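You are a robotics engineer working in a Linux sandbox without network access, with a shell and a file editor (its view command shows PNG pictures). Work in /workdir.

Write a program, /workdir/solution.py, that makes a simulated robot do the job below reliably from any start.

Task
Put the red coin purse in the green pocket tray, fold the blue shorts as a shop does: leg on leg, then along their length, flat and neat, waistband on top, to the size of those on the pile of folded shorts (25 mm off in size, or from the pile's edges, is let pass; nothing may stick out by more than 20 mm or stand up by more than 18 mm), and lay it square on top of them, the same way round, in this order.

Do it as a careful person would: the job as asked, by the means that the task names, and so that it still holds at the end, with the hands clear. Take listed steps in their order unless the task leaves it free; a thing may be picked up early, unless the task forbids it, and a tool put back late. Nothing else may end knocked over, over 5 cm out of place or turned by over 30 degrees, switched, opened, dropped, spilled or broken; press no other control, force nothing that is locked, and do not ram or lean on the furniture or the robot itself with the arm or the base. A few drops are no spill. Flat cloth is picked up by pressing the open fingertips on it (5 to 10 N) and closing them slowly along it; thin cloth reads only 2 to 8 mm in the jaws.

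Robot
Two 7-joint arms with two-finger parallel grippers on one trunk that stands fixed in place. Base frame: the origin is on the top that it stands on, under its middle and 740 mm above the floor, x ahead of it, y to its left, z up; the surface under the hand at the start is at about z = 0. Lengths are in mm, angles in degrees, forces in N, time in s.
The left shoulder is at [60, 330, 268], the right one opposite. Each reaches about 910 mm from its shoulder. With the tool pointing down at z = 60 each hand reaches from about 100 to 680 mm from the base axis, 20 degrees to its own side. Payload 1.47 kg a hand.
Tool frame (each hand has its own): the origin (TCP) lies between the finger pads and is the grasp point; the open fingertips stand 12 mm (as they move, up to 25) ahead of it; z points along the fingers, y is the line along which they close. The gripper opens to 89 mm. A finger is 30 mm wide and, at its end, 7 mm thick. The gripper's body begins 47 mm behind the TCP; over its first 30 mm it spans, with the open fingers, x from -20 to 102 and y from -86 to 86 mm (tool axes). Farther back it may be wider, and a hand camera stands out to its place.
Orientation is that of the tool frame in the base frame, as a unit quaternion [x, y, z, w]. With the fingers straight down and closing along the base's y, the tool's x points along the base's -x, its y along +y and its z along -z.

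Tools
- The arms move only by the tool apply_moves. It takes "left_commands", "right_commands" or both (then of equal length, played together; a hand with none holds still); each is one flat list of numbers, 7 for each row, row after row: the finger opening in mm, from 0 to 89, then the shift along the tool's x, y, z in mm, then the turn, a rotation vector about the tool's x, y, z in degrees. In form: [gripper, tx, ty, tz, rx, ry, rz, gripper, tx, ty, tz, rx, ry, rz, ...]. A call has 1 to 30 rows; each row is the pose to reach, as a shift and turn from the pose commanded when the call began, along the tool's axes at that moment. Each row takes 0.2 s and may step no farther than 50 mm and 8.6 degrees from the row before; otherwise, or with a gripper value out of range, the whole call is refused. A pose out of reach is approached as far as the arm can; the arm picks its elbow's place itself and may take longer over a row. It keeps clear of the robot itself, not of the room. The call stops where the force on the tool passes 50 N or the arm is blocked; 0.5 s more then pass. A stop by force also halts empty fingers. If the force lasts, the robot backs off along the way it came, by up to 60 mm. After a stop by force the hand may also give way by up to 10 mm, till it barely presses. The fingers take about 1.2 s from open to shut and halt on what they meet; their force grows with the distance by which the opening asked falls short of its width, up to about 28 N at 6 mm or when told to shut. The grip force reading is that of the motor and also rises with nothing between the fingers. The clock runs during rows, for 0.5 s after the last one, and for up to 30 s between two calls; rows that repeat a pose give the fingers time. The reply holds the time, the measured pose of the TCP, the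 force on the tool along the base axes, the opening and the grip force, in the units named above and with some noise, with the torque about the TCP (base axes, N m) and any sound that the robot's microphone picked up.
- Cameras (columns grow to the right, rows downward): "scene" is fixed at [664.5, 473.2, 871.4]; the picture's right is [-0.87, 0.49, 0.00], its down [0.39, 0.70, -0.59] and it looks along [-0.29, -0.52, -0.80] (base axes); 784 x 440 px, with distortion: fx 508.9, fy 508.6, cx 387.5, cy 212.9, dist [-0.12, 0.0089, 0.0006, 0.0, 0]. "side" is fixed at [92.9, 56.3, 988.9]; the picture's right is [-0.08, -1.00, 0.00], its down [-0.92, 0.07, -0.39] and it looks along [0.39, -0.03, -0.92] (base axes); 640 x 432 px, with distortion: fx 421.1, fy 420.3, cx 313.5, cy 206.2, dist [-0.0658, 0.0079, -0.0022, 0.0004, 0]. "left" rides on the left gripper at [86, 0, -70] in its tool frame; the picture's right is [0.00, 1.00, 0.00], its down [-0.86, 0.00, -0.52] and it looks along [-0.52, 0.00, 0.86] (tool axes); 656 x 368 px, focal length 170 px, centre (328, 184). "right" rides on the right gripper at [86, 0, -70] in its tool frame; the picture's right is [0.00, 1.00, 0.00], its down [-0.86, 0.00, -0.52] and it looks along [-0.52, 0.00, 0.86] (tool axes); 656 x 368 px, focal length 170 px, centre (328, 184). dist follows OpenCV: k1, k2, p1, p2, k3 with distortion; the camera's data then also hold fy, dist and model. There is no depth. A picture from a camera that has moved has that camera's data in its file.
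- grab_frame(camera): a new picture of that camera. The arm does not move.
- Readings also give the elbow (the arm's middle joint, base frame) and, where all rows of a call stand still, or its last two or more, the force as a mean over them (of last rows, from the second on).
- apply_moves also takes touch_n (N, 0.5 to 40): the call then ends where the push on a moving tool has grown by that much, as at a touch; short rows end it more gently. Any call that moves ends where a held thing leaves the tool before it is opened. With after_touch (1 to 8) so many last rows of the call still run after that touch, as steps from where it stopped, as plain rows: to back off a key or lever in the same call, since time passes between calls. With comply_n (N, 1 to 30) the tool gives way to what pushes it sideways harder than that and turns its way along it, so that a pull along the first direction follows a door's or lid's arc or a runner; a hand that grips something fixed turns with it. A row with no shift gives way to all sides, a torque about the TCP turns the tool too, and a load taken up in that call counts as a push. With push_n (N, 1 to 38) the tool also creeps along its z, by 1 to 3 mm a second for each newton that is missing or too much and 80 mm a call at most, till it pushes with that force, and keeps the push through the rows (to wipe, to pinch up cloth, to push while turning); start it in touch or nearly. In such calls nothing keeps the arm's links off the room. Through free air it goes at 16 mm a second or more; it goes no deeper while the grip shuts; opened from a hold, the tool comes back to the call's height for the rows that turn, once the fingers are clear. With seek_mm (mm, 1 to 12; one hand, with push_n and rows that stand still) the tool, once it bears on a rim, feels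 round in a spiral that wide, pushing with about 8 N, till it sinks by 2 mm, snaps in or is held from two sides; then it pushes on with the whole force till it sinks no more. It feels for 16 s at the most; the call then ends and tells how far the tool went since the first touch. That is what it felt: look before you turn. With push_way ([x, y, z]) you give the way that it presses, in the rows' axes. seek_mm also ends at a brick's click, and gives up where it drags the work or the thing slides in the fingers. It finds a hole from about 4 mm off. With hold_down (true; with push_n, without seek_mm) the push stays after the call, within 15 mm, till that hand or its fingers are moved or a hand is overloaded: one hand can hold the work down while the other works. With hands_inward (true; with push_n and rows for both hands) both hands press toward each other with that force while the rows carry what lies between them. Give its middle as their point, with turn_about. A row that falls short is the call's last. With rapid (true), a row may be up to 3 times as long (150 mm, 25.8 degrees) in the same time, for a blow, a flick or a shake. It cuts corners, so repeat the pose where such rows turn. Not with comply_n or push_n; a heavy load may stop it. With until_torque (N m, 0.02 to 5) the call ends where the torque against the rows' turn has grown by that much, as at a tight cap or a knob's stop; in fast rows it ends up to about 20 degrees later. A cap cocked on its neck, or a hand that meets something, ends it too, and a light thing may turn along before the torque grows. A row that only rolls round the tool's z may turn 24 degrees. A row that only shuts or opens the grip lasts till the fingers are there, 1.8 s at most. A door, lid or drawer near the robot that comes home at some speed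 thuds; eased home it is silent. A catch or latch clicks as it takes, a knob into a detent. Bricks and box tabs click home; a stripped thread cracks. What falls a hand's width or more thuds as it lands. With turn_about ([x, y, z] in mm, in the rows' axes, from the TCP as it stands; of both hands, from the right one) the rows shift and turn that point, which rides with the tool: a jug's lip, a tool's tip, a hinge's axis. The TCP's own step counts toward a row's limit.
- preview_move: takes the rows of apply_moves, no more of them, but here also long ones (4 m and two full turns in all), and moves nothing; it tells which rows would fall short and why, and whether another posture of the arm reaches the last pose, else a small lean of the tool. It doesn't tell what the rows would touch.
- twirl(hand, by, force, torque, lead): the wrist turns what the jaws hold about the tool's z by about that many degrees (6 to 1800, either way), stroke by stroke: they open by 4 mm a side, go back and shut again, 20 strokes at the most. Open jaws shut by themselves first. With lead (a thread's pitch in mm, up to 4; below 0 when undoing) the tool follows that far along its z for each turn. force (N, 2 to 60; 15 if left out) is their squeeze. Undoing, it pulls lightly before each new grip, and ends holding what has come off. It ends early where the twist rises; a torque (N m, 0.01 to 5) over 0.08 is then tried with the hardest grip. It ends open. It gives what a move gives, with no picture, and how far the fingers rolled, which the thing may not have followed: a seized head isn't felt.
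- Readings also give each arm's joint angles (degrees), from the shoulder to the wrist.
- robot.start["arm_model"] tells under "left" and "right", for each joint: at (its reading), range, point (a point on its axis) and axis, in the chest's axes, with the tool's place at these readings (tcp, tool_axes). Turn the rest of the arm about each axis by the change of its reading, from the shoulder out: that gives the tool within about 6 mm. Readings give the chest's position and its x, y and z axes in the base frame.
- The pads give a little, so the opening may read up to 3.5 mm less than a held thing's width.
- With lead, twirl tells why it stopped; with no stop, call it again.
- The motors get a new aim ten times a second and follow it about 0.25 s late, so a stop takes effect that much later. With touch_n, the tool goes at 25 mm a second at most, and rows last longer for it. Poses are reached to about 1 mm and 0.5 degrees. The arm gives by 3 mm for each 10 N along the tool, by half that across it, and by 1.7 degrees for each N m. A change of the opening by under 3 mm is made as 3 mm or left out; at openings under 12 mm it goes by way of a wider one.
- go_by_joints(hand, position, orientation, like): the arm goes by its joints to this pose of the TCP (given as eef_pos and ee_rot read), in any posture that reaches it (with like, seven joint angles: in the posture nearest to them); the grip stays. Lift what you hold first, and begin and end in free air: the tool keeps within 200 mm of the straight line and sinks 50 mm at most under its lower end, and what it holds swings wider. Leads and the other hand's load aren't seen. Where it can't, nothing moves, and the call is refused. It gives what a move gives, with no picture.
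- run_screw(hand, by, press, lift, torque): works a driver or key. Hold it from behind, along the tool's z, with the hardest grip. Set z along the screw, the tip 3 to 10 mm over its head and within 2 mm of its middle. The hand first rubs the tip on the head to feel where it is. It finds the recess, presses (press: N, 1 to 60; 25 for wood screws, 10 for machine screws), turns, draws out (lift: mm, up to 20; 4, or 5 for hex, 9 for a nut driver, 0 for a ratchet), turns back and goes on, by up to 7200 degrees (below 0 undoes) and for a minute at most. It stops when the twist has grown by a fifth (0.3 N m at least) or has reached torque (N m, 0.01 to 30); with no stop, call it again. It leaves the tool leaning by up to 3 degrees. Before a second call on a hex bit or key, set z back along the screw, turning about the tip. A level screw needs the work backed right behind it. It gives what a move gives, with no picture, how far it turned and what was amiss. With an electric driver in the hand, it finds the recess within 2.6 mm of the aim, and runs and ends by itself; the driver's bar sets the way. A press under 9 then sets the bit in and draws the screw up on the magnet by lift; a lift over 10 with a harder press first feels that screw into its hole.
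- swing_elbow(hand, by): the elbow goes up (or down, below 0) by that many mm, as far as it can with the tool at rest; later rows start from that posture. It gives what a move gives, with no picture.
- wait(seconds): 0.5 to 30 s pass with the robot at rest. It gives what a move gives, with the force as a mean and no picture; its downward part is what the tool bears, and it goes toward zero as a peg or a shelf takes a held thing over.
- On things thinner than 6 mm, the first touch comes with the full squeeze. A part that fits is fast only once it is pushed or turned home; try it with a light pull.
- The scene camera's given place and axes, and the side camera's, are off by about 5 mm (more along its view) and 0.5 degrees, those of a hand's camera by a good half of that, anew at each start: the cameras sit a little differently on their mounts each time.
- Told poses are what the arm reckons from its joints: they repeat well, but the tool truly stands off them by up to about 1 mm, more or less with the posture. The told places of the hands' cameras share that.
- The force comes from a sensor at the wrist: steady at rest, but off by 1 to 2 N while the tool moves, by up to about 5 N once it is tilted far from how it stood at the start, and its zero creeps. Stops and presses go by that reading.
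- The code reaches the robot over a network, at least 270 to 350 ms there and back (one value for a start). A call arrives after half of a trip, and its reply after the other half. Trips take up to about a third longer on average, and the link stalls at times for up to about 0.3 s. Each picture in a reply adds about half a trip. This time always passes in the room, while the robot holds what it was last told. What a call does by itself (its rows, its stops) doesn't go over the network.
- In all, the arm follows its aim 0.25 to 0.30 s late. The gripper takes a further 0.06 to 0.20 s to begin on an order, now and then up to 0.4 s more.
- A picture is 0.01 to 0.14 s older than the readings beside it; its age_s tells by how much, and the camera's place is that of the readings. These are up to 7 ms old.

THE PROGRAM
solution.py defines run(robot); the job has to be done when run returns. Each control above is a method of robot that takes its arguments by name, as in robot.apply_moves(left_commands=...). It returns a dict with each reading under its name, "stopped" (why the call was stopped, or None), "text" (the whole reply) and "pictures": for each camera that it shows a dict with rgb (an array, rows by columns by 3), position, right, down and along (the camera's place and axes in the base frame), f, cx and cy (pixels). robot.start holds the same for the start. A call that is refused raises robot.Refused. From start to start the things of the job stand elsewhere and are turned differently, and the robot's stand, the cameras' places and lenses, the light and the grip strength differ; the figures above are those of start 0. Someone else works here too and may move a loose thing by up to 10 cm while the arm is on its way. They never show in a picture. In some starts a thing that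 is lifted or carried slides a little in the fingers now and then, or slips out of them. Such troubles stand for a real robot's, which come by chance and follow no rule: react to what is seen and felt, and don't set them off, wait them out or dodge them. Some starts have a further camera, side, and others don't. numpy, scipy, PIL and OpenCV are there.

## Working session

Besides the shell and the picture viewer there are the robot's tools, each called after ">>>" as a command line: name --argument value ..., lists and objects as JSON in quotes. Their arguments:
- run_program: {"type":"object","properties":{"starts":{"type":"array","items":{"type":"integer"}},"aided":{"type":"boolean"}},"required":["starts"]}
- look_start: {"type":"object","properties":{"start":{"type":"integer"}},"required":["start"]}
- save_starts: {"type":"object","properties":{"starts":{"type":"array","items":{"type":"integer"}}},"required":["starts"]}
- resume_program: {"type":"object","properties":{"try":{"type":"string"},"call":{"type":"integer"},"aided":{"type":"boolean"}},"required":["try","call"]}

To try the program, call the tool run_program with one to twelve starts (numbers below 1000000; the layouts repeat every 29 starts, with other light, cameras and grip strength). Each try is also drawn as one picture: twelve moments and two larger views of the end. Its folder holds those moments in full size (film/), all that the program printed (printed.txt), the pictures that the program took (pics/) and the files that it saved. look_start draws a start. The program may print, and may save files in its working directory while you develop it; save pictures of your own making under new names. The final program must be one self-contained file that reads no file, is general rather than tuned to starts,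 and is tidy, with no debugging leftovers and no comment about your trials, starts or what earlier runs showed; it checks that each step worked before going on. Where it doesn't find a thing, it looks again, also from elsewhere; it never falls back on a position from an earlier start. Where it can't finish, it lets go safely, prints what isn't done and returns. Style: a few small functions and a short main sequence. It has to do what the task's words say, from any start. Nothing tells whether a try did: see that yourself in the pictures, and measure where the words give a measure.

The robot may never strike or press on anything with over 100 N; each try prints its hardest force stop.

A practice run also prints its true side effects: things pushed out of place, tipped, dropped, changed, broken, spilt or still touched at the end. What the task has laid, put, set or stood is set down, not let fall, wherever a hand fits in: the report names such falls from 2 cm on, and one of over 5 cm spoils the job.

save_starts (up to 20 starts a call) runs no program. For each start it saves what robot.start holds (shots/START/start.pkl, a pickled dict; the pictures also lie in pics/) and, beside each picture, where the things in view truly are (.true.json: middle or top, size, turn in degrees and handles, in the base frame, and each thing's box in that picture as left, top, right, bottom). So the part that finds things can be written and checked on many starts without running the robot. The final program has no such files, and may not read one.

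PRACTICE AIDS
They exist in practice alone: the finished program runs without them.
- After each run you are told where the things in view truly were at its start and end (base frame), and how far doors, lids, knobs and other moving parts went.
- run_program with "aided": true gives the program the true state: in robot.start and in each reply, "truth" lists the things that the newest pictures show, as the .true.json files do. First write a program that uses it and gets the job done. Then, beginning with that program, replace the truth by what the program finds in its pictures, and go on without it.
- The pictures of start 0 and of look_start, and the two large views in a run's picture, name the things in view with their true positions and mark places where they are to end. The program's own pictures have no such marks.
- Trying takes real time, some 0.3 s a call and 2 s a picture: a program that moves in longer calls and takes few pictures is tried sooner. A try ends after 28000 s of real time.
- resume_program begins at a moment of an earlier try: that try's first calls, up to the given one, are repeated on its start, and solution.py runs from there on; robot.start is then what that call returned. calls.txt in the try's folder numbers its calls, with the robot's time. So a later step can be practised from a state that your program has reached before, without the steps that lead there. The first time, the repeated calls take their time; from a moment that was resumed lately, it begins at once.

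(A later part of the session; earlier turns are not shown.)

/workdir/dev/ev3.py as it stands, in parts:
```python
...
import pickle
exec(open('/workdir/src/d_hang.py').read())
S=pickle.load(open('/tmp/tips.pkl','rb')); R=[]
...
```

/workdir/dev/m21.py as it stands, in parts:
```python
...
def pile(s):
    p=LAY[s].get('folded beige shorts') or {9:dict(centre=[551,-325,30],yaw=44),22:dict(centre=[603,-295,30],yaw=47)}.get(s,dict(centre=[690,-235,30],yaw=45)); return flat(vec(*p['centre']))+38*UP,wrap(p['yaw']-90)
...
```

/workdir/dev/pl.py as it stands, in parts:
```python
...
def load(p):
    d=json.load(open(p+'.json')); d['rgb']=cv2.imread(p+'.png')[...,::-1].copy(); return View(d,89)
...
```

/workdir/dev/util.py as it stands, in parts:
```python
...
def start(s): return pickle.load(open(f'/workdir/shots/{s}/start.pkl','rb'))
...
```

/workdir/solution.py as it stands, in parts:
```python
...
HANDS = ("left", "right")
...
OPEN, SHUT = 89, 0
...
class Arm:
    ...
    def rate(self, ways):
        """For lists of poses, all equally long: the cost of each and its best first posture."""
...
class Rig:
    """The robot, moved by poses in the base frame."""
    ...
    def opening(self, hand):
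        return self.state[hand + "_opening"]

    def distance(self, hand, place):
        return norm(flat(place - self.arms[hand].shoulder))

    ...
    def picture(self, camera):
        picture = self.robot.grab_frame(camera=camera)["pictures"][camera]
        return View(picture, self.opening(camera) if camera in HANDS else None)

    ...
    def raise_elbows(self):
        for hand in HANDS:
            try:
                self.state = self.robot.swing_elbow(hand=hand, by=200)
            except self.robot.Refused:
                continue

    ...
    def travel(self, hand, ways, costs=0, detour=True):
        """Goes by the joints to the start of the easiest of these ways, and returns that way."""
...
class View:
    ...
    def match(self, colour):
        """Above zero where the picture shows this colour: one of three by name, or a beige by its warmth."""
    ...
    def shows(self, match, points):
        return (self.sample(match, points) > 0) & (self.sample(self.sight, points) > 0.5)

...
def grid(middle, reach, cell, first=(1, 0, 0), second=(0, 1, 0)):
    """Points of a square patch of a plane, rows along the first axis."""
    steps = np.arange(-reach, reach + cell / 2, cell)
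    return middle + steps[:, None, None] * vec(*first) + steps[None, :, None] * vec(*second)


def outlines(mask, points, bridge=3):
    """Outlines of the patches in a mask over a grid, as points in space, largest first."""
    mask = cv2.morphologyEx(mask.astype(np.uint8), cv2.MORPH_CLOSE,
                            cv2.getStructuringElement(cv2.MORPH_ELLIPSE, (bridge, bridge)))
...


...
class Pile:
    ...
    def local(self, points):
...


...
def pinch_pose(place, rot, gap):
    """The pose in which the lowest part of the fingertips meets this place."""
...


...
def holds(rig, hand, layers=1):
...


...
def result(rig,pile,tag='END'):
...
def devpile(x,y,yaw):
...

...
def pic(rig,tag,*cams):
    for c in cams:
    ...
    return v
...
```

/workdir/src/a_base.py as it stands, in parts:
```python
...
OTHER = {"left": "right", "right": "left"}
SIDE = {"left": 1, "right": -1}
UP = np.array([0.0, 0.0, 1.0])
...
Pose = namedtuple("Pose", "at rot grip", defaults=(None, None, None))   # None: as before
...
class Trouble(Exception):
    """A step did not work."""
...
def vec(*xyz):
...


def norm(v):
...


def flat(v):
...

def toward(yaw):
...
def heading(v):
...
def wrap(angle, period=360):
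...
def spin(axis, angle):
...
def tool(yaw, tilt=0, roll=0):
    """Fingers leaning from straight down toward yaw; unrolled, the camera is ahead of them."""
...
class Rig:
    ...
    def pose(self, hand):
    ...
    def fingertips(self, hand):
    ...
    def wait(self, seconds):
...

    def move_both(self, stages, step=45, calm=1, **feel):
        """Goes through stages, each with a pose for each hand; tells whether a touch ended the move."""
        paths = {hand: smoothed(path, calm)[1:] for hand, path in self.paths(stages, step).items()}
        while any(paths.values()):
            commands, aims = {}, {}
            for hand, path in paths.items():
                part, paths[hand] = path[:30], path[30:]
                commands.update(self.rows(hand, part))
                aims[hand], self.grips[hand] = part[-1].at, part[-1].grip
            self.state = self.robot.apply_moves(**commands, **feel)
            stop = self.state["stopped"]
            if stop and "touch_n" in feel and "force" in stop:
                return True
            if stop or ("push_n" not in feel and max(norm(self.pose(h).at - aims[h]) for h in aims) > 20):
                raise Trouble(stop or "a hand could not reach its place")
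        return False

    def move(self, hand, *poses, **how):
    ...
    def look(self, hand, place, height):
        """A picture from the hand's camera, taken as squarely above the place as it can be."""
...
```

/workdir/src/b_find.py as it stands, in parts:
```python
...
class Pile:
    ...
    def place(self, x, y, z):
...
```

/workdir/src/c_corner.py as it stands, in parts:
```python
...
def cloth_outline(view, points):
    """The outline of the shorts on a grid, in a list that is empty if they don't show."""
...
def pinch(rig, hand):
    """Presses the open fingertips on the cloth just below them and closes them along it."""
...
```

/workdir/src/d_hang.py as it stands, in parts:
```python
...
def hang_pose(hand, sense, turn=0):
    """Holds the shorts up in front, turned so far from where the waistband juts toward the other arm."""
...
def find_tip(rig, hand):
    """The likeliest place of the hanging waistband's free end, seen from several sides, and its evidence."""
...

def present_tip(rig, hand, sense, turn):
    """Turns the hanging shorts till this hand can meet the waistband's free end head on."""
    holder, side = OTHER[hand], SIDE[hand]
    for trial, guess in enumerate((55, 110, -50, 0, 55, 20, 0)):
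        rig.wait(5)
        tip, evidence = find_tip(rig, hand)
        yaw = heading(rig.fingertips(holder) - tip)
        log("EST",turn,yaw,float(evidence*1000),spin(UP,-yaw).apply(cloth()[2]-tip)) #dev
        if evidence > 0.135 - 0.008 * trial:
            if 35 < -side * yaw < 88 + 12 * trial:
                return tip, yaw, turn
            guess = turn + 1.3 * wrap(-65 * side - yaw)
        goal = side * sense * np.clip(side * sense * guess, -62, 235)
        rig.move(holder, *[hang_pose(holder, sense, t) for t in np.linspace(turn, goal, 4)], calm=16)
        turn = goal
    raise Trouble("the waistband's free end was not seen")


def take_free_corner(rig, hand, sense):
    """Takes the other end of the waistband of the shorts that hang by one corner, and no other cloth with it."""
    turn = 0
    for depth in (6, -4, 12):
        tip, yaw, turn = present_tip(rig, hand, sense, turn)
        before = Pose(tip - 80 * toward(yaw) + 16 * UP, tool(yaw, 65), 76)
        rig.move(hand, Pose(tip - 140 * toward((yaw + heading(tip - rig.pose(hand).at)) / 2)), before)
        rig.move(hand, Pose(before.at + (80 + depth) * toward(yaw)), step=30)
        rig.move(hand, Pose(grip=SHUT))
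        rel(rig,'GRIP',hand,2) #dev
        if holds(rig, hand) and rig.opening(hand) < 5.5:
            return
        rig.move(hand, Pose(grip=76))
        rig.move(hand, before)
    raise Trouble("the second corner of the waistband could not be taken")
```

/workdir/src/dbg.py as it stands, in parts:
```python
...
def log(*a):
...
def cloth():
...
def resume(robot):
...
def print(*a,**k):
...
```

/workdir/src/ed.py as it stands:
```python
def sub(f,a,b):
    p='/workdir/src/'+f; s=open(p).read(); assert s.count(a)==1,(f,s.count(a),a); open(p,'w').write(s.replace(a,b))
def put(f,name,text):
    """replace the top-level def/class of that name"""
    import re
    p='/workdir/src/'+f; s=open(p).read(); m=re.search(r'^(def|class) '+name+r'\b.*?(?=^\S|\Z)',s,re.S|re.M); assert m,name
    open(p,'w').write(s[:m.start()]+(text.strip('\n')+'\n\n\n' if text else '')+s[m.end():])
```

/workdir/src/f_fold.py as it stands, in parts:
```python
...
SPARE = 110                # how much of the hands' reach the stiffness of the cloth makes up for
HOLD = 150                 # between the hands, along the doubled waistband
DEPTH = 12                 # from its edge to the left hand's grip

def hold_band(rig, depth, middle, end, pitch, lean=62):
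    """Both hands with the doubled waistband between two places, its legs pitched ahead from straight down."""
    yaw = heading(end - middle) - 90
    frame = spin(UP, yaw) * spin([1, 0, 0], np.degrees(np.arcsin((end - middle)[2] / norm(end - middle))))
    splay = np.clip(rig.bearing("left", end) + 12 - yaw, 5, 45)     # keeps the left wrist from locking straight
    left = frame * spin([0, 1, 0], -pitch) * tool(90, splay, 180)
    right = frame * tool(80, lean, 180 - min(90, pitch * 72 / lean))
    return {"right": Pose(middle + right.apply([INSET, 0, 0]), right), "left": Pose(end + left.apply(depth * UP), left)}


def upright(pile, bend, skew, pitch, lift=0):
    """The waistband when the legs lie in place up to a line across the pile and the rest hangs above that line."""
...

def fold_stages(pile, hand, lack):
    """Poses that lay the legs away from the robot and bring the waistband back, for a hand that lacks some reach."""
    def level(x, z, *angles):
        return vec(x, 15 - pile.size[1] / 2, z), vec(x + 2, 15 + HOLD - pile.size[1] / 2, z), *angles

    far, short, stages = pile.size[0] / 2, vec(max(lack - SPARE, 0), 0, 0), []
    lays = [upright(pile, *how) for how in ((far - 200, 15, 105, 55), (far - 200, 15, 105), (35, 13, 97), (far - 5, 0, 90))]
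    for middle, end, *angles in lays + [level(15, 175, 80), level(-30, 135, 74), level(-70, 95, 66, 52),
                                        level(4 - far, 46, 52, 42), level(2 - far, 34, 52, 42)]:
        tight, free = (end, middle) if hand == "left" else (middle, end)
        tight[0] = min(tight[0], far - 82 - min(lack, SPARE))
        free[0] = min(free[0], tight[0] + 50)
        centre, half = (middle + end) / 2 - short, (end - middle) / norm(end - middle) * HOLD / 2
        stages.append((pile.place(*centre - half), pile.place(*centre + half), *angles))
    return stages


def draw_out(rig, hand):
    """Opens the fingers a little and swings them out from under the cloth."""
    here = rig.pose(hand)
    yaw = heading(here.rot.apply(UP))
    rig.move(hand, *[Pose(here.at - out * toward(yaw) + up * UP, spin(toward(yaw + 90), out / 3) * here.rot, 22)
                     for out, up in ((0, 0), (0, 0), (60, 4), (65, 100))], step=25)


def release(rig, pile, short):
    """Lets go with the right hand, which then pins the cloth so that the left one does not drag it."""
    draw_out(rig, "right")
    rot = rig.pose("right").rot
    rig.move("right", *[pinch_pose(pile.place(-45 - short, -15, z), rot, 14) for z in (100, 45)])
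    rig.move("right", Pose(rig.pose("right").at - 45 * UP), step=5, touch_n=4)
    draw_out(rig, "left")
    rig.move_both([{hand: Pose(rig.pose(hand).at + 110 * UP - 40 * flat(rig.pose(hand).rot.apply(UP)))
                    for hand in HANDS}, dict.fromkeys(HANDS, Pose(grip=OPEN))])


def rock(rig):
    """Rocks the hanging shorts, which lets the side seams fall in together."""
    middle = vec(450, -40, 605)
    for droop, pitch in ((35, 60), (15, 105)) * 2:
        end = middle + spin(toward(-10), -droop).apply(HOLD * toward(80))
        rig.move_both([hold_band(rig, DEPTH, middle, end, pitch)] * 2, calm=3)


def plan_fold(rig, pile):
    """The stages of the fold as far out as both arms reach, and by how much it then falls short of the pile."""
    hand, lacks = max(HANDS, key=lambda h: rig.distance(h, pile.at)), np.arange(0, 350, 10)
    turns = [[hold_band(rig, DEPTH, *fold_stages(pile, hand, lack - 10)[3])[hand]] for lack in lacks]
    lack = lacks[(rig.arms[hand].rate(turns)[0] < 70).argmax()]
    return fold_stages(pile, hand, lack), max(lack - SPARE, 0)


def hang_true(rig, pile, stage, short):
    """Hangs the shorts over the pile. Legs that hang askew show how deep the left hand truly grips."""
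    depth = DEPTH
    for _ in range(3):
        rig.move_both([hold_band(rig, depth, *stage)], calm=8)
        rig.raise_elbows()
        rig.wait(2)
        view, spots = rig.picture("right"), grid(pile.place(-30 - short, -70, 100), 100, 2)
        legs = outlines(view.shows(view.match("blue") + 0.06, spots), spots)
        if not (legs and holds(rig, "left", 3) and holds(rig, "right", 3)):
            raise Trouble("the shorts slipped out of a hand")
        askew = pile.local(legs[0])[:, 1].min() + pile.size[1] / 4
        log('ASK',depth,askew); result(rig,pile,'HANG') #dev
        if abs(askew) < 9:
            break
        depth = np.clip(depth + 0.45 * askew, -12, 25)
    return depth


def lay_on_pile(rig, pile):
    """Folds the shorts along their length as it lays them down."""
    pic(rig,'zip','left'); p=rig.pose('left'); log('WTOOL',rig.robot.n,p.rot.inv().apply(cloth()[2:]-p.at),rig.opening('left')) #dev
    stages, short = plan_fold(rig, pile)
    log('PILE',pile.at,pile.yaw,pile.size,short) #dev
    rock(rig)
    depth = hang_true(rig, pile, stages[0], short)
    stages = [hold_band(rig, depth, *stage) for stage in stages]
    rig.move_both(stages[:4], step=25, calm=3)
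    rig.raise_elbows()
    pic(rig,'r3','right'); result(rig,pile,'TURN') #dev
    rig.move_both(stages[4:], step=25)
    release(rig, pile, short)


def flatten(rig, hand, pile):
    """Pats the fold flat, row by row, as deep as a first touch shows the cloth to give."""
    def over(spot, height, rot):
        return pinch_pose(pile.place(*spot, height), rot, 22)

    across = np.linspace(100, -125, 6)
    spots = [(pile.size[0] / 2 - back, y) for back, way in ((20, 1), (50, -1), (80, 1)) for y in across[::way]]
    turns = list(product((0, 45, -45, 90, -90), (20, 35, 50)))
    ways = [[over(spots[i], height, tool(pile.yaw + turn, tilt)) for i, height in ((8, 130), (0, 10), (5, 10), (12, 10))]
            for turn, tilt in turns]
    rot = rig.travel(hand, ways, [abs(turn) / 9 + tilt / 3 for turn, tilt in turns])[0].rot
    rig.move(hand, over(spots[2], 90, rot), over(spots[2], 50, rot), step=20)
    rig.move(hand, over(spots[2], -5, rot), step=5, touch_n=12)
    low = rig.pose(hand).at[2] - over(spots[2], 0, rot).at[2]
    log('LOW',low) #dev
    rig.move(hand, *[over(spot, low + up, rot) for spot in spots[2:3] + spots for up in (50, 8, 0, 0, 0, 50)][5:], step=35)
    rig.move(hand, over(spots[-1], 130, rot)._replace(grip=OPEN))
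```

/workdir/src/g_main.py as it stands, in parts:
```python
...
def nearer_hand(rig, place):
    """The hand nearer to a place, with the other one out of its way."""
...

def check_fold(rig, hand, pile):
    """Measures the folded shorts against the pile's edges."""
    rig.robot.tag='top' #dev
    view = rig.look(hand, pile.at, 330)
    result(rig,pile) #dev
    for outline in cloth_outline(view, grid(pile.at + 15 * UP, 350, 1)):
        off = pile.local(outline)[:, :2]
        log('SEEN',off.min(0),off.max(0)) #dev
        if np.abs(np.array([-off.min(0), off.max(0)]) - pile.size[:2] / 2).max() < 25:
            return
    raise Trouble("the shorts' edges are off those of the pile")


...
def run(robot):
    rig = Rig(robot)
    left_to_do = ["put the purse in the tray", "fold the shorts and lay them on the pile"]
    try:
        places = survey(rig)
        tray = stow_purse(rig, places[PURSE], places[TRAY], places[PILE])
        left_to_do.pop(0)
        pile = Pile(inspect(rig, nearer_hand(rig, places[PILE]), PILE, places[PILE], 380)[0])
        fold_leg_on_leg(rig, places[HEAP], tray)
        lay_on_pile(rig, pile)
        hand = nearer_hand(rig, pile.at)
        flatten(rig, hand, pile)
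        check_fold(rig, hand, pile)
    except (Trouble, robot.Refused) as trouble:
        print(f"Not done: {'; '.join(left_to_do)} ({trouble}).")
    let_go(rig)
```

View /workdir/dev/a.png

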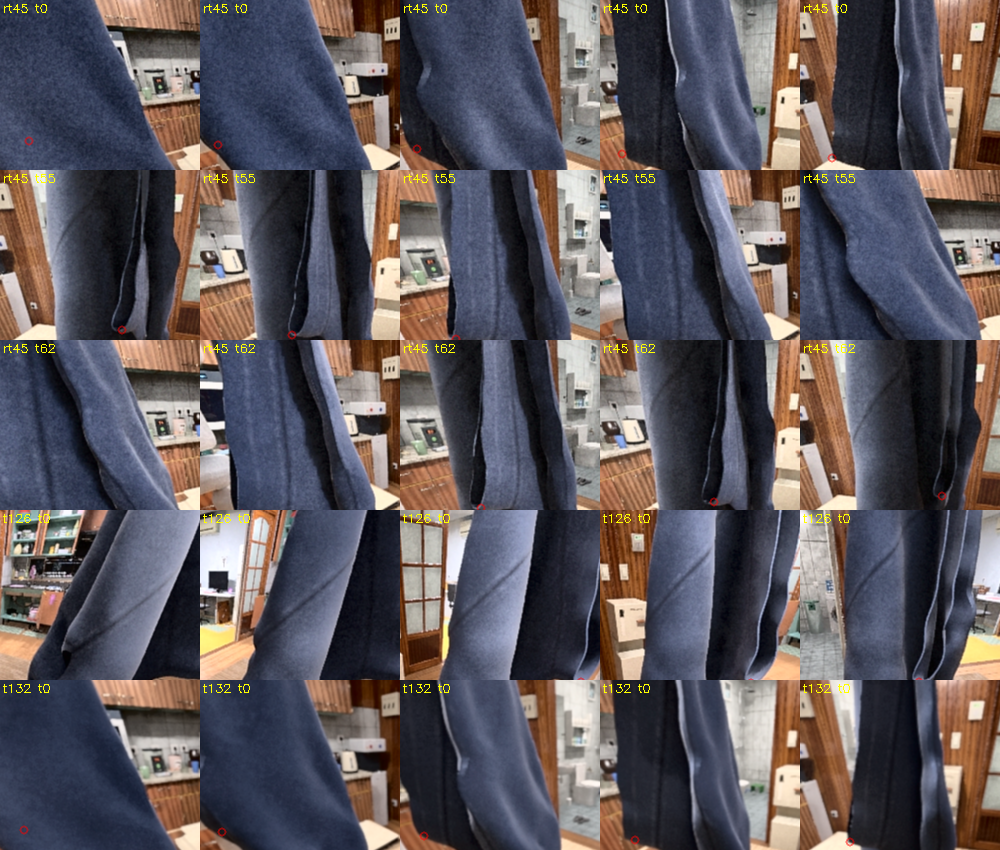

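```bash
cd /workdir/src; python3 - <<'E'
from ed import *
put('d_hang.py','present_tip','''
def turn_hanging(rig, hand, sense, turn, goal):
    """Turns the hanging shorts as near to the goal as the wrist allows; returns their new turn."""
    way = -SIDE[hand] * sense
    goal = way * np.clip(wrap(way * goal - 86) + 86, -62, 235)
    if abs(goal - turn) > 1:
        rig.move(hand, *[hang_pose(hand, sense, t) for t in np.linspace(turn, goal, 7)[1:]], calm=16)
    rig.wait(5)
    return goal


def present_tip(rig, hand, sense, turn, likely):
    """Turns the hanging shorts till this hand can meet the waistband's free end head on."""
    holder, side, goal = OTHER[hand], SIDE[hand], likely
    for trial, further in enumerate((60, -55, 120, 0, 0, 0, 0)):
        turn, goal = turn_hanging(rig, holder, sense, turn, goal), likely + further
        tip, evidence = find_tip(rig, hand)
        yaw = heading(rig.fingertips(holder) - tip)
        log("EST",turn,yaw,float(evidence*1000),spin(UP,-yaw).apply(cloth()[2]-tip)) #dev
        if evidence > (0.125 if trial < 4 else 0.095):
            if 35 < -side * yaw < 88 + 12 * trial:
                return tip, yaw, turn
            goal = turn + 1.3 * wrap(-65 * side - yaw)
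    raise Trouble("the waistband's free end was not seen")
''')
sub('d_hang.py','''    turn = 0
    for depth in (6, -4, 12):
        tip, yaw, turn = present_tip(rig, hand, sense, turn)
''','''    turn = 0
    for depth in (6, -4, 12):
        tip, yaw, turn = present_tip(rig, hand, sense, turn, turn or 30 - 30 * SIDE[hand] * sense)
''')
sub('a_base.py','def move_both(self, stages, step=45, calm=1, **feel):','def move_both(self, stages, step=45, calm=1, slack=20, **feel):')
sub('a_base.py','for h in aims) > 20):','for h in aims) > slack):')
f='f_fold.py'
sub(f,'def hold_band(rig, depth, middle,','def hold_band(rig, middle,')
sub(f,'left.apply(depth * UP)','left.apply(DEPTH * UP)')
sub(f,'hold_band(rig, DEPTH, middle, end, pitch)','hold_band(rig, middle, end, pitch)')
put(f,'fold_stages','''
def fold_stages(rig, pile, hand, lack):
    """Poses that lay the legs away from the robot and bring the waistband back, for a hand that lacks some reach."""
    def level(x, z, *angles):
        return vec(x, 15 - pile.size[1] / 2, z), vec(x + 2, 15 + HOLD - pile.size[1] / 2, z), *angles

    far, short, stages = pile.size[0] / 2, vec(max(lack - SPARE, 0), 0, 0), []
    lays = [upright(pile, *how) for how in ((far - 200, 15, 105, 55), (far - 200, 15, 105), (35, 13, 97), (far - 5, 0, 90))]
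    for middle, end, *angles in lays + [level(15, 175, 80), level(-30, 135, 74), level(-70, 95, 66, 52),
                                        level(4 - far, 46, 52, 42), level(2 - far, 34, 52, 42)]:
        tight, free = (end, middle) if hand == "left" else (middle, end)
        tight[0] = min(tight[0], far - 82 - min(lack, SPARE))
        free[0] = min(free[0], tight[0] + 50)
        centre, half = (middle + end) / 2 - short, (end - middle) / norm(end - middle) * HOLD / 2
        stages.append(hold_band(rig, pile.place(*centre - half), pile.place(*centre + half), *angles))
    return stages
''')
put(f,'draw_out','''
def draw_out(rig, hand, lean):
    """Opens the fingers a little, swings them out from under the cloth and rises, leaning so much further."""
    here = rig.pose(hand)
    yaw = heading(here.rot.apply(UP))
    rig.move(hand, *[Pose(here.at - out * toward(yaw) + up * UP, spin(toward(yaw + 90), swing) * here.rot, 22)
                     for out, up, swing in ((0, 0, 0), (0, 0, 0), (60, 4, 20), (65, 100, lean))], step=25, slack=50)
''')
E
python3 - <<'E'
import sys
sys.path.insert(0,'/workdir/dev')
src=''.join(open(f'/workdir/src/{f}.py').read() for f in('a_base','b_find','c_corner','d_hang','e_band','f_fold'))
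exec(src)
print(spin(toward(90),20).apply(tool(0,52).apply(UP)), tool(0,52).apply(UP))
E
```

```text
[ 5.29919264e-01 -1.06661134e-16 -8.48048096e-01] [ 7.88010754e-01 -1.22464680e-16 -6.15661475e-01]
```

```bash
cd /workdir/src; python3 - <<'E'
from ed import *
f='f_fold.py'
put(f,'draw_out','''
def draw_out(rig, hand, steeper):
    """Opens the fingers a little, swings them out from under the cloth and rises, ending so much steeper."""
    here = rig.pose(hand)
    yaw = heading(here.rot.apply(UP))
    rig.move(hand, *[Pose(here.at - out * toward(yaw) + up * UP, spin(toward(yaw + 90), swing) * here.rot, 22)
                     for out, up, swing in ((0, 0, 0), (0, 0, 0), (60, 4, 20), (65, 100, steeper))], step=25, slack=50)
''')
sub(f,'draw_out(rig, "right")','draw_out(rig, "right", 21)')
sub(f,'draw_out(rig, "left")','draw_out(rig, "left", -5)')
sub(f,'dict.fromkeys(HANDS, Pose(grip=OPEN))])','dict.fromkeys(HANDS, Pose(grip=OPEN))], slack=50)')
put(f,'plan_fold','''
def plan_fold(rig, pile):
    """The stages of the fold as far out as both arms reach, and by how much it then falls short of the pile."""
    hand, lacks = max(HANDS, key=lambda h: rig.distance(h, pile.at)), np.arange(0, 350, 10)
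    farthest = [[stage[hand] for stage in fold_stages(rig, pile, hand, lack - 10)[3::-3]] for lack in lacks]
    lack = lacks[(rig.arms[hand].rate(farthest)[0] < 70).argmax()]
    return fold_stages(rig, pile, hand, lack), max(lack - SPARE, 0)
''')
put(f,'hang_true','''
def legs_askew(rig, pile, short):
    """How far the legs that hang over the pile are to the left of their place."""
    rig.wait(2)
    view, spots = rig.picture("right"), grid(pile.place(-30 - short, -70, 100), 100, 2)
    legs = outlines(view.shows(view.match("blue") + 0.06, spots), spots)
    if not (legs and holds(rig, "left", 3) and holds(rig, "right", 3)):
        raise Trouble("the shorts slipped out of a hand")
    return np.clip(pile.local(legs[0])[:, 1].min() + pile.size[1] / 4, -40, 40)
''')
put(f,'lay_on_pile','''
def lay_on_pile(rig, pile):
    """Folds the shorts along their length as it lays them down."""
    pic(rig,'zip','left'); p=rig.pose('left'); log('WTOOL',rig.robot.n,p.rot.inv().apply(cloth()[2:]-p.at),rig.opening('left')) #dev
    stages, short = plan_fold(rig, pile)
    log('PILE',pile.at,pile.yaw,pile.size,short) #dev
    rock(rig)
    rig.move_both(stages[:1], calm=8)
    rig.raise_elbows()
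    askew = legs_askew(rig, pile, short) * toward(pile.yaw + 90)
    log('ASK',askew @ toward(pile.yaw + 90)); result(rig,pile,'HANG') #dev
    for stage, share in zip(stages, (0.9, 0.9, 0.65, 0.35, 0.2)):
        stage.update({hand: pose._replace(at=pose.at - share * askew) for hand, pose in stage.items()})
    rig.move_both(stages[:1], step=5, calm=6)
    rig.move_both(stages[1:4], step=25, calm=3)
    rig.raise_elbows()
    pic(rig,'r3','right'); result(rig,pile,'TURN') #dev
    rig.move_both(stages[4:], step=25)
    release(rig, pile, short)
''')
put(f,'flatten','''
def flatten(rig, hand, pile):
    """Pats the fold flat, row by row, down to the height that a first touch finds in the middle of the cloth."""
    def over(spot, height, rot):
        return pinch_pose(pile.place(*spot, height), rot, 22)

    middle, across = (10, -50), np.linspace(100, -125, 6)
    spots = [(pile.size[0] / 2 - back, y) for back, way in ((20, 1), (50, -1), (80, 1)) for y in across[::way]]
    turns = list(product((0, 45, -45, 90, -90), (20, 35, 50)))
    ways = [[over(spot, height, tool(pile.yaw + turn, tilt)) for spot, height in ((middle, 130), (spots[0], 10), (spots[5], 10))]
            for turn, tilt in turns]
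    rot = rig.travel(hand, ways, [abs(turn) / 9 + tilt / 3 for turn, tilt in turns])[0].rot
    rig.move(hand, Pose(grip=22), over(middle, 40, rot))
    rig.move(hand, over(middle, 0, rot), step=4, touch_n=3)
    low = np.clip(rig.pose(hand).at[2] - over(middle, 0, rot).at[2], 4, 16)
    log('LOW',rig.pose(hand).at[2] - over(middle, 0, rot).at[2]) #dev
    rig.move(hand, over(middle, 60, rot), *[over(spot, low + up, rot) for spot in spots for up in (50, 8, 0, 0, 0, 50)], step=35)
    rig.move(hand, over(spots[-1], 130, rot)._replace(grip=OPEN))
''')
E
./mk; cat > /tmp/pf.py <<'E'
import sys,pickle,json,glob
exec(open('/workdir/solution.py').read().split('# ================= development')[0])
class R: start=pickle.load(open('/workdir/shots/0/start.pkl','rb'))
rig=Rig(R)
for s,(x,y,a) in {3:(654,-358,-45),21:(654,-358,-41.8),27:(500,-513,-91.3),16:(424,590,49),4:(664,-284,-41),25:(695,-254,-43),0:(620,220,1)}.items():
    p=devpile(x,y,a); st,sh=plan_fold(rig,p); h=max(HANDS,key=lambda h:rig.distance(h,p.at))
    print(s,sh,[int(rig.arms[h].rate([[k[h]]])[0][0]) for k in st],p.local(st[3][h].at).round())
E
python3 /tmp/pf.py
```

```text
3 0 [5, 5, 7, 1, 2, 7, 5, 5, 5] [-13.  14. 265.]
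21 0 [5, 4, 5, 2, 1, 5, 5, 5, 5] [-23.  14. 265.]
27 130 [4, 8, 8, 5, 3, 3, 7, 5, 5] [-176.   18.  265.]
16 210 [0, 1, 1, 1, 1, 1, 1, 1, 1] [-229. -152.  265.]
4 0 [5, 3, 5, 3, 6, 5, 4, 5, 5] [ 37.  15. 265.]
25 0 [5, 5, 5, 5, 6, 5, 4, 4, 4] [ 37.  15. 265.]
0 0 [0, 0, 0, 1, 1, 2, 1, 1, 2] [  94. -146.  265.]
```

```bash
cd /workdir/src; python3 - <<'E'
from ed import *
f='f_fold.py'
sub(f,'''    farthest = [[stage[hand] for stage in fold_stages(rig, pile, hand, lack - 10)[3::-3]] for lack in lacks]
    lack = lacks[(rig.arms[hand].rate(farthest)[0] < 70).argmax()]
''','''    farthest = [[stage[hand]] for lack in lacks for stage in fold_stages(rig, pile, hand, lack - 10)[:4:3]]
    lack = lacks[(rig.arms[hand].rate(farthest)[0].reshape(-1, 2).max(1) < 70).argmax()]
''')
s=open(f).read()
i=s.index('def flatten')
s=s[:i]+'''def fold_outline(rig, hand, pile):
    """The outline of the folded shorts in the pile's frame."""
    rig.robot.tag='top' #dev
    for outline in cloth_outline(rig.look(hand, pile.at, 330), grid(pile.at + 15 * UP, 420, 1)):
        result(rig,pile); log('SEEN',pile.local(outline).min(0)[:2],pile.local(outline).max(0)[:2]) #dev
        return flat(pile.local(outline))
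    raise Trouble("the shorts do not lie on the pile")


def pull_into_place(rig, hand, pile, outline):
    """Pinches the fold ahead of the shorts' middle and draws them over the middle of the pile."""
    off = (outline.min(0) + outline.max(0)) / 2
    grip = vec(outline[np.abs(outline[:, 1] - off[1] + 25) < 20, 0].max() - 22, off[1] - 25, 0)
    turns = list(product((90, -90), (0, 20, -20, 35, -35)))
    ways = [[pinch_pose(pile.place(*spot + height * UP), tool(pile.yaw + turn, tilt), 70)
             for spot, height in ((grip, 120), (grip, 35), (grip - off, 10))] for turn, tilt in turns]
    above, near, _ = rig.travel(hand, ways, [abs(tilt) for _, tilt in turns])
    rig.move(hand, above, near)
    pinch(rig, hand)
    pic(rig,'pull','scene',hand) #dev
    start, shift = rig.pose(hand).at, pile.place(*-off) - pile.at
    if holds(rig, hand, 3):
        rig.move(hand, Pose(start + 10 * UP), Pose(start + shift + 10 * UP), Pose(start + shift + 5 * UP), step=10)
    pic(rig,'pull','scene') #dev
    rig.move(hand, Pose(grip=70), Pose(rig.pose(hand).at + 100 * UP), Pose(grip=OPEN), step=20)


'''+s[i:]
open(f,'w').write(s)
E
./mk; python3 /tmp/pf.py
cat > x23.py <<'E'
def run(robot):
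    rig=resume(robot); pile=devpile(620,216,.73)
    global plan_fold, rock
    plan_fold=lambda r,p:(fold_stages(r,p,'right',SPARE+SHORT),SHORT); rock=lambda r:None
    lay_on_pile(rig,pile); hand=nearer_hand(rig,pile.at)
    o=fold_outline(rig,hand,pile); pic(rig,'st','scene'); log('N',rig.robot.n)
    pull_into_place(rig,hand,pile,o); fold_outline(rig,hand,pile); pic(rig,'st','scene')
    flatten(rig,hand,pile); fold_outline(rig,hand,pile); pic(rig,'st','scene')
E
./v 'SHORT=150' x23.py
```

```text
3 0 [5, 5, 7, 1, 2, 7, 5, 5, 5] [-13.  14. 265.]
21 0 [5, 4, 5, 2, 1, 5, 5, 5, 5] [-23.  14. 265.]
27 130 [4, 8, 8, 5, 3, 3, 7, 5, 5] [-176.   18.  265.]
16 210 [0, 1, 1, 1, 1, 1, 1, 1, 1] [-229. -152.  265.]
4 0 [5, 3, 5, 3, 6, 5, 4, 5, 5] [ 37.  15. 265.]
25 0 [5, 5, 5, 5, 6, 5, 4, 4, 4] [ 37.  15. 265.]
0 0 [0, 0, 0, 1, 1, 2, 1, 1, 2] [  94. -146.  265.]
```

>>> resume_program --try "132_start116" --call 83 --aided true

```text
start 116: the program ran to its end; ended at 219 s after 12 calls; force stops 0; side effects: din shorts is still touched; picture: runs/137_start116/film.png
truly, at the start (base frame, mm): red coin purse middle [443.0, -11.0, 10.0], turned 171.0 degrees; din dish top [364.0, 203.0, 4.0], turned 165.0 degrees; blue shorts middle [676.0, -215.0, 34.0], its own corners (two of the hem, then the upper outer ends) [[723.0, -214.0, 1.0], [683.0, -90.0, 1.0], [582.0, -116.0, 5.0], [592.0, -266.0, 2.0]], the middle of its top edge [638.0, -146.0, 1.0], 18% lying open; green pocket tray middle [364.0, 203.0, 11.0], turned 165.0 degrees; folded beige shorts middle [619.0, 225.0, 30.0], turned 91.0 degrees; folded grey shorts middle [638.0, 239.0, 14.0], turned 88.0 degrees; linen board middle [621.0, 229.0, 3.0], turned 90.0 degrees
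truly, at the end (base frame, mm): red coin purse middle [364.0, 203.0, 14.0], turned -104.0 degrees; din dish top [364.0, 203.0, 4.0], turned 165.0 degrees; blue shorts middle [467.0, 181.0, 50.0], its own corners (two of the hem, then the upper outer ends) [[415.0, 325.0, 4.0], [459.0, 327.0, 5.0], [376.0, 247.0, 108.0], [371.0, 252.0, 110.0]], the middle of its top edge [362.0, 67.0, 104.0], 26% lying open; green pocket tray middle [364.0, 203.0, 11.0], turned 165.0 degrees; folded beige shorts middle [619.0, 225.0, 30.0], turned 91.0 degrees; linen board middle [621.0, 229.0, 3.0], turned 90.0 degrees; folded grey shorts middle [638.0, 239.0, 14.0], turned 88.0 degrees; beige picnic tray middle [654.0, 102.0, -198.0], turned 180.0 degrees; upper tier middle [697.0, 24.0, -178.0], turned 180.0 degrees; lower tier middle [697.0, 180.0, -178.0], turned 180.0 degrees
```

```bash
cd /workdir; tail -8 runs/137_start116/log.txt | cut -c1-330; grep -E "^#1[0-2]" -A1 runs/137_start116/log.txt | cut -c1-330
```

```text
    ~~~~~~~~~~~^^^^^^^^^^
  File "solution.py", line 907, in lay_on_pile
    rig.move_both(stages[4:], step=25)
    ~~~~~~~~~~~~~^^^^^^^^^^^^^^^^^^^^^
  File "solution.py", line 220, in move_both
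    raise Trouble(stop or "a hand could not reach its place")
<run_path>.Trouble: a hand could not reach its place

#10 [92s t=214] raise_elbows R(453 50 307) o=6.5 F(2 9 -0) q(18 -12 24 133 103 20 -19) 
      ! ['right hand out of reach, approached as far as the arm can: row 1']
#11   pic2 right r3 [[415,325,4],[459,327,5],[471,235,304],[468,241,302],[421,58,311]] 313.0
TURN [[-204, 112, -34], [-160, 113, -33], [-149, 21, 266], [-152, 27, 264], [-201, -155, 273]] box [-209, -155] [-36, 124] top 313.0
#12 [115s t=219] lay_on_pile L(380 229 103) o=5.7 F(-0 -6 -1) q(3 38 45 172 52 -92 -94) R(395 66 97) o=6.5 F(-0 6 1) q(21 13 27 133 102 18 -40) 
      ! ["left hand out of reach, approached as far as the arm can: row 12 (row 12: the arm would meet the robot's body; short by 19.0 mm and 3.0 degrees)"]
```

```bash
cd /workdir/src; python3 - <<'E'
from ed import *
put('g_main.py','check_fold','''
def tidy_fold(rig, pile):
    """Squares the folded shorts up with the pile, pats them flat and measures them against its edges."""
    hand = nearer_hand(rig, pile.at)
    outline = fold_outline(rig, hand, pile)
    if norm(outline.min(0) + outline.max(0)) / 2 > 12:
        pull_into_place(rig, hand, pile, outline)
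        fold_outline(rig, hand, pile) #dev
    flatten(rig, hand, pile)
    outline = fold_outline(rig, hand, pile)
    if np.abs(np.array([-outline.min(0), outline.max(0)]) - pile.size / 2).max() > 25:
        raise Trouble("the shorts' edges are off those of the pile")
''')
sub('g_main.py','''        hand = nearer_hand(rig, pile.at)
        flatten(rig, hand, pile)
        check_fold(rig, hand, pile)
''','''        tidy_fold(rig, pile)
''')
E
./mk
```

```text
(no output)
```

>>> run_program --starts '[146,148,152,154,158,159,162,166,167,170,171,173]' --aided true

```text
start 146: the program ran to its end; ended at 154 s after 78 calls; force stops 0; side effects: none; picture: runs/138_start146/film.png
truly, at the start (base frame, mm): red coin purse middle [208.0, -128.0, 10.0], turned 142.0 degrees; din dish top [370.0, 121.0, 4.0], turned 149.0 degrees; blue shorts middle [295.0, -381.0, 34.0], its own corners (two of the hem, then the upper outer ends) [[320.0, -421.0, 1.0], [405.0, -323.0, 1.0], [331.0, -250.0, 6.0], [208.0, -336.0, 2.0]], the middle of its top edge [334.0, -313.0, 1.0], 18% lying open; folded beige shorts middle [517.0, -83.0, 30.0], turned 44.0 degrees; folded grey shorts middle [539.0, -88.0, 14.0], turned 41.0 degrees; linen board middle [522.0, -82.0, 3.0], turned 43.0 degrees; green pocket tray middle [370.0, 121.0, 11.0], turned 149.0 degrees
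truly, at the end (base frame, mm): red coin purse middle [366.0, 119.0, 14.0], turned 60.0 degrees; din dish top [370.0, 121.0, 4.0], turned 149.0 degrees; blue shorts middle [295.0, -381.0, 34.0], its own corners (two of the hem, then the upper outer ends) [[320.0, -421.0, 1.0], [405.0, -323.0, 1.0], [331.0, -250.0, 6.0], [208.0, -336.0, 2.0]], the middle of its top edge [334.0, -313.0, 1.0], 18% lying open
Trying the corner again: a hand could not reach its place
Trying the corner again: a hand could not reach its place
Trying the corner again: a hand could not reach its place
Trying the corner again: a hand could not reach its place
Not done: fold the shorts and lay them on the pile (no corner of the shorts could be taken).

start 148: the program ran to its end; ended at 333 s after 131 calls; force stops 0; side effects: none; picture: runs/138_start148/film.png
truly, at the start (base frame, mm): red coin purse middle [383.0, -444.0, 10.0], turned 132.0 degrees; din dish top [454.0, -200.0, 4.0], turned 131.0 degrees; blue shorts middle [416.0, -709.0, 34.0], its own corners (two of the hem, then the upper outer ends) [[444.0, -746.0, 1.0], [520.0, -640.0, 1.0], [440.0, -575.0, 5.0], [325.0, -671.0, 2.0]], the middle of its top edge [448.0, -638.0, 1.0], 18% lying open; folded beige shorts middle [655.0, -358.0, 30.0], turned 43.0 degrees; folded grey shorts middle [677.0, -365.0, 14.0], turned 41.0 degrees; green pocket tray middle [454.0, -200.0, 11.0], turned 131.0 degrees; linen board middle [660.0, -357.0, 3.0], turned 42.0 degrees
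truly, at the end (base frame, mm): red coin purse middle [453.0, -199.0, 14.0], turned -139.0 degrees; din dish top [454.0, -200.0, 4.0], turned 131.0 degrees; blue shorts middle [655.0, -369.0, 48.0], its own corners (two of the hem, then the upper outer ends) [[719.0, -209.0, 37.0], [771.0, -234.0, 11.0], [570.0, -240.0, 53.0], [586.0, -237.0, 39.0]], the middle of its top edge [452.0, -364.0, 41.0], 33% lying open
Trying the purse again: stopped in row 3 (right hand): the held thing left the tool; the commanded pose is now the measured one

start 152: the program ran to its end; ended at 307 s after 117 calls; force stops 0; side effects: none; picture: runs/138_start152/film.png
truly, at the start (base frame, mm): red coin purse middle [340.0, -341.0, 10.0], turned 115.0 degrees; din dish top [422.0, -88.0, 4.0], turned 152.0 degrees; blue shorts middle [347.0, -622.0, 34.0], its own corners (two of the hem, then the upper outer ends) [[373.0, -660.0, 1.0], [454.0, -559.0, 1.0], [377.0, -489.0, 5.0], [258.0, -581.0, 2.0]], the middle of its top edge [383.0, -552.0, 1.0], 18% lying open; green pocket tray middle [422.0, -88.0, 11.0], turned 152.0 degrees
truly, at the end (base frame, mm): red coin purse middle [423.0, -88.0, 14.0], turned 62.0 degrees; din dish top [422.0, -87.0, 4.0], turned 152.0 degrees; blue shorts middle [586.0, -298.0, 48.0], its own corners (two of the hem, then the upper outer ends) [[655.0, -137.0, 53.0], [689.0, -173.0, 40.0], [508.0, -167.0, 51.0], [500.0, -159.0, 36.0]], the middle of its top edge [378.0, -297.0, 45.0], 32% lying open

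start 154: the program ran to its end; ended at 235 s after 103 calls; force stops 0; side effects: none; picture: runs/138_start154/film.png
truly, at the start (base frame, mm): red coin purse middle [280.0, -371.0, 10.0], turned 152.0 degrees; din dish top [370.0, -146.0, 4.0], turned 143.0 degrees; blue shorts middle [264.0, -629.0, 34.0], its own corners (two of the hem, then the upper outer ends) [[294.0, -665.0, 1.0], [364.0, -555.0, 1.0], [279.0, -494.0, 5.0], [171.0, -597.0, 2.0]], the middle of its top edge [292.0, -556.0, 1.0], 18% lying open; green pocket tray middle [370.0, -146.0, 11.0], turned 143.0 degrees; folded beige shorts middle [551.0, -325.0, 30.0], turned 44.0 degrees
truly, at the end (base frame, mm): red coin purse middle [371.0, -150.0, 14.0], turned -127.0 degrees; din dish top [370.0, -146.0, 4.0], turned 143.0 degrees; blue shorts middle [389.0, -39.0, -26.0], its own corners (two of the hem, then the upper outer ends) [[468.0, -269.0, 53.0], [500.0, 10.0, -308.0], [266.0, 190.0, 12.0], [198.0, -170.0, 22.0]], the middle of its top edge [223.0, 0.0, 2.0], 47% lying open; folded beige shorts middle [551.0, -325.0, 30.0], turned 44.0 degrees
Not done: fold the shorts and lay them on the pile (a hand could not reach its place).

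start 158: the program ran to its end; ended at 308 s after 116 calls; force stops 0; side effects: none; picture: runs/138_start158/film.png
truly, at the start (base frame, mm): red coin purse middle [415.0, -291.0, 10.0], turned 158.0 degrees; din dish top [471.0, -53.0, 4.0], turned 143.0 degrees; blue shorts middle [437.0, -523.0, 34.0], its own corners (two of the hem, then the upper outer ends) [[461.0, -562.0, 1.0], [547.0, -464.0, 1.0], [472.0, -391.0, 6.0], [349.0, -478.0, 2.0]], the middle of its top edge [476.0, -455.0, 1.0], 18% lying open; green pocket tray middle [471.0, -53.0, 11.0], turned 143.0 degrees; folded beige shorts middle [655.0, -219.0, 30.0], turned 46.0 degrees
truly, at the end (base frame, mm): red coin purse middle [471.0, -53.0, 14.0], turned -127.0 degrees; din dish top [471.0, -53.0, 4.0], turned 143.0 degrees; blue shorts middle [636.0, -228.0, 53.0], its own corners (two of the hem, then the upper outer ends) [[631.0, -85.0, 33.0], [753.0, -109.0, 40.0], [579.0, -104.0, 61.0], [602.0, -122.0, 47.0]], the middle of its top edge [464.0, -221.0, 39.0], 31% lying open

start 159: the program ran to its end; ended at 295 s after 117 calls; force stops 0; side effects: none; picture: runs/138_start159/film.png
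truly, at the start (base frame, mm): red coin purse middle [485.0, -38.0, 10.0], turned -164.0 degrees; din dish top [382.0, 175.0, 4.0], turned 180.0 degrees; blue shorts middle [681.0, -211.0, 34.0], its own corners (two of the hem, then the upper outer ends) [[727.0, -218.0, 1.0], [709.0, -89.0, 1.0], [605.0, -97.0, 5.0], [589.0, -246.0, 2.0]], the middle of its top edge [655.0, -137.0, 1.0], 18% lying open; green pocket tray middle [382.0, 175.0, 11.0], turned 180.0 degrees; folded beige shorts middle [617.0, 209.0, 30.0], turned 91.0 degrees; folded grey shorts middle [635.0, 224.0, 14.0], turned 88.0 degrees; linen board middle [619.0, 213.0, 3.0], turned 90.0 degrees
truly, at the end (base frame, mm): red coin purse middle [384.0, 177.0, 14.0], turned -90.0 degrees; din dish top [382.0, 175.0, 4.0], turned 180.0 degrees; blue shorts middle [624.0, 198.0, 49.0], its own corners (two of the hem, then the upper outer ends) [[569.0, 378.0, 38.0], [615.0, 329.0, 40.0], [490.0, 248.0, 53.0], [466.0, 241.0, 34.0]], the middle of its top edge [477.0, 67.0, 48.0], 32% lying open

start 162: the program ran to its end; ended at 459 s after 183 calls; force stops 0; side effects: none; picture: runs/138_start162/film.png
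truly, at the start (base frame, mm): red coin purse middle [237.0, -163.0, 10.0], turned 149.0 degrees; din dish top [370.0, 65.0, 4.0], turned 125.0 degrees; blue shorts middle [262.0, -485.0, 34.0], its own corners (two of the hem, then the upper outer ends) [[292.0, -520.0, 1.0], [362.0, -411.0, 1.0], [278.0, -350.0, 5.0], [169.0, -453.0, 2.0]], the middle of its top edge [291.0, -412.0, 1.0], 18% lying open; folded beige shorts middle [519.0, -139.0, 30.0], turned 48.0 degrees; green pocket tray middle [370.0, 65.0, 11.0], turned 125.0 degrees; folded grey shorts middle [541.0, -143.0, 14.0], turned 45.0 degrees; linen board middle [524.0, -138.0, 3.0], turned 46.0 degrees
truly, at the end (base frame, mm): red coin purse middle [379.0, 67.0, 14.0], turned -146.0 degrees; din dish top [370.0, 65.0, 4.0], turned 125.0 degrees; blue shorts middle [525.0, -168.0, 48.0], its own corners (two of the hem, then the upper outer ends) [[593.0, -7.0, 57.0], [628.0, -43.0, 41.0], [463.0, -28.0, 54.0], [464.0, -26.0, 40.0]], the middle of its top edge [332.0, -144.0, 44.0], 31% lying open
Not done: fold the shorts and lay them on the pile (the shorts' edges are off those of the pile).

start 166: the program ran to its end; ended at 315 s after 117 calls; force stops 0; side effects: none; picture: runs/138_start166/film.png
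truly, at the start (base frame, mm): red coin purse middle [379.0, -389.0, 10.0], turned 129.0 degrees; din dish top [498.0, -175.0, 4.0], turned 130.0 degrees; blue shorts middle [380.0, -654.0, 34.0], its own corners (two of the hem, then the upper outer ends) [[403.0, -695.0, 1.0], [492.0, -600.0, 1.0], [420.0, -524.0, 5.0], [295.0, -606.0, 2.0]], the middle of its top edge [421.0, -588.0, 1.0], 18% lying open; green pocket tray middle [498.0, -175.0, 11.0], turned 130.0 degrees; folded beige shorts middle [653.0, -359.0, 30.0], turned 49.0 degrees; folded grey shorts middle [674.0, -362.0, 14.0], turned 46.0 degrees; linen board middle [657.0, -357.0, 3.0], turned 47.0 degrees
truly, at the end (base frame, mm): red coin purse middle [498.0, -179.0, 14.0], turned -140.0 degrees; din dish top [498.0, -175.0, 4.0], turned 130.0 degrees; blue shorts middle [648.0, -369.0, 49.0], its own corners (two of the hem, then the upper outer ends) [[696.0, -206.0, 46.0], [749.0, -243.0, 39.0], [555.0, -250.0, 48.0], [560.0, -251.0, 35.0]], the middle of its top edge [442.0, -392.0, 44.0], 32% lying open

start 167: the program ran to its end; ended at 348 s after 141 calls; force stops 0; side effects: none; picture: runs/138_start167/film.png
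truly, at the start (base frame, mm): red coin purse middle [322.0, -368.0, 10.0], turned 123.0 degrees; din dish top [429.0, -101.0, 4.0], turned 155.0 degrees; blue shorts middle [312.0, -611.0, 34.0], its own corners (two of the hem, then the upper outer ends) [[326.0, -655.0, 1.0], [432.0, -580.0, 1.0], [377.0, -492.0, 5.0], [238.0, -546.0, 2.0]], the middle of its top edge [365.0, -554.0, 1.0], 18% lying open; green pocket tray middle [429.0, -101.0, 11.0], turned 155.0 degrees; folded beige shorts middle [603.0, -295.0, 30.0], turned 47.0 degrees; folded grey shorts middle [626.0, -298.0, 14.0], turned 44.0 degrees; linen board middle [607.0, -294.0, 3.0], turned 45.0 degrees
truly, at the end (base frame, mm): red coin purse middle [435.0, -93.0, 14.0], turned 65.0 degrees; din dish top [429.0, -101.0, 4.0], turned 155.0 degrees; blue shorts middle [608.0, -315.0, 51.0], its own corners (two of the hem, then the upper outer ends) [[685.0, -150.0, 51.0], [686.0, -190.0, 40.0], [579.0, -197.0, 58.0], [555.0, -182.0, 42.0]], the middle of its top edge [416.0, -290.0, 52.0], 29% lying open

start 170: the program ran to its end; ended at 324 s after 129 calls; force stops 0; side effects: none; picture: runs/138_start170/film.png
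truly, at the start (base frame, mm): red coin purse middle [386.0, -302.0, 10.0], turned 113.0 degrees; din dish top [471.0, -113.0, 4.0], turned 142.0 degrees; blue shorts middle [425.0, -581.0, 34.0], its own corners (two of the hem, then the upper outer ends) [[456.0, -615.0, 1.0], [523.0, -504.0, 1.0], [437.0, -445.0, 5.0], [331.0, -551.0, 2.0]], the middle of its top edge [451.0, -507.0, 1.0], 18% lying open; green pocket tray middle [471.0, -113.0, 11.0], turned 142.0 degrees; folded beige shorts middle [698.0, -250.0, 30.0], turned 47.0 degrees; folded grey shorts middle [722.0, -253.0, 14.0], turned 44.0 degrees; linen board middle [703.0, -248.0, 3.0], turned 46.0 degrees
truly, at the end (base frame, mm): red coin purse middle [472.0, -113.0, 14.0], turned 53.0 degrees; din dish top [471.0, -113.0, 4.0], turned 142.0 degrees; blue shorts middle [692.0, -254.0, 51.0], its own corners (two of the hem, then the upper outer ends) [[721.0, -94.0, 18.0], [810.0, -123.0, 17.0], [645.0, -140.0, 66.0], [633.0, -129.0, 45.0]], the middle of its top edge [512.0, -252.0, 50.0], 32% lying open

start 171: the program ran to its end; ended at 308 s after 119 calls; force stops 0; side effects: none; picture: runs/138_start171/film.png
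truly, at the start (base frame, mm): red coin purse middle [324.0, -287.0, 10.0], turned 124.0 degrees; din dish top [437.0, -25.0, 4.0], turned 126.0 degrees; blue shorts middle [291.0, -549.0, 34.0], its own corners (two of the hem, then the upper outer ends) [[311.0, -591.0, 1.0], [407.0, -504.0, 1.0], [342.0, -423.0, 5.0], [210.0, -494.0, 2.0]], the middle of its top edge [338.0, -486.0, 1.0], 18% lying open; green pocket tray middle [437.0, -25.0, 11.0], turned 126.0 degrees; folded beige shorts middle [582.0, -220.0, 30.0], turned 46.0 degrees; folded grey shorts middle [606.0, -223.0, 14.0], turned 44.0 degrees; linen board middle [587.0, -219.0, 3.0], turned 45.0 degrees
truly, at the end (base frame, mm): red coin purse middle [439.0, -28.0, 14.0], turned -144.0 degrees; din dish top [437.0, -25.0, 4.0], turned 126.0 degrees; blue shorts middle [585.0, -229.0, 49.0], its own corners (two of the hem, then the upper outer ends) [[641.0, -64.0, 50.0], [703.0, -83.0, 1.0], [502.0, -99.0, 52.0], [507.0, -107.0, 40.0]], the middle of its top edge [381.0, -239.0, 46.0], 33% lying open

start 173: the program ran to its end; ended at 99 s after 51 calls; force stops 0; side effects: none; picture: runs/138_start173/film.png
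truly, at the start (base frame, mm): red coin purse middle [322.0, -272.0, 10.0], turned 104.0 degrees; din dish top [475.0, -46.0, 4.0], turned 158.0 degrees; blue shorts middle [401.0, -558.0, 34.0], its own corners (two of the hem, then the upper outer ends) [[426.0, -597.0, 1.0], [511.0, -500.0, 1.0], [437.0, -426.0, 6.0], [314.0, -513.0, 2.0]], the middle of its top edge [440.0, -490.0, 1.0], 18% lying open; green pocket tray middle [475.0, -46.0, 11.0], turned 158.0 degrees; folded beige shorts middle [636.0, -254.0, 30.0], turned 47.0 degrees; folded grey shorts middle [659.0, -257.0, 14.0], turned 44.0 degrees; linen board middle [641.0, -253.0, 3.0], turned 46.0 degrees
truly, at the end (base frame, mm): red coin purse middle [472.0, -46.0, 14.0], turned 68.0 degrees; din dish top [475.0, -46.0, 4.0], turned 158.0 degrees; blue shorts middle [401.0, -558.0, 34.0], its own corners (two of the hem, then the upper outer ends) [[426.0, -597.0, 1.0], [511.0, -500.0, 1.0], [437.0, -426.0, 6.0], [314.0, -513.0, 2.0]], the middle of its top edge [440.0, -490.0, 1.0], 18% lying open
Not done: fold the shorts and lay them on the pile (no corner of the shorts could be taken).
```

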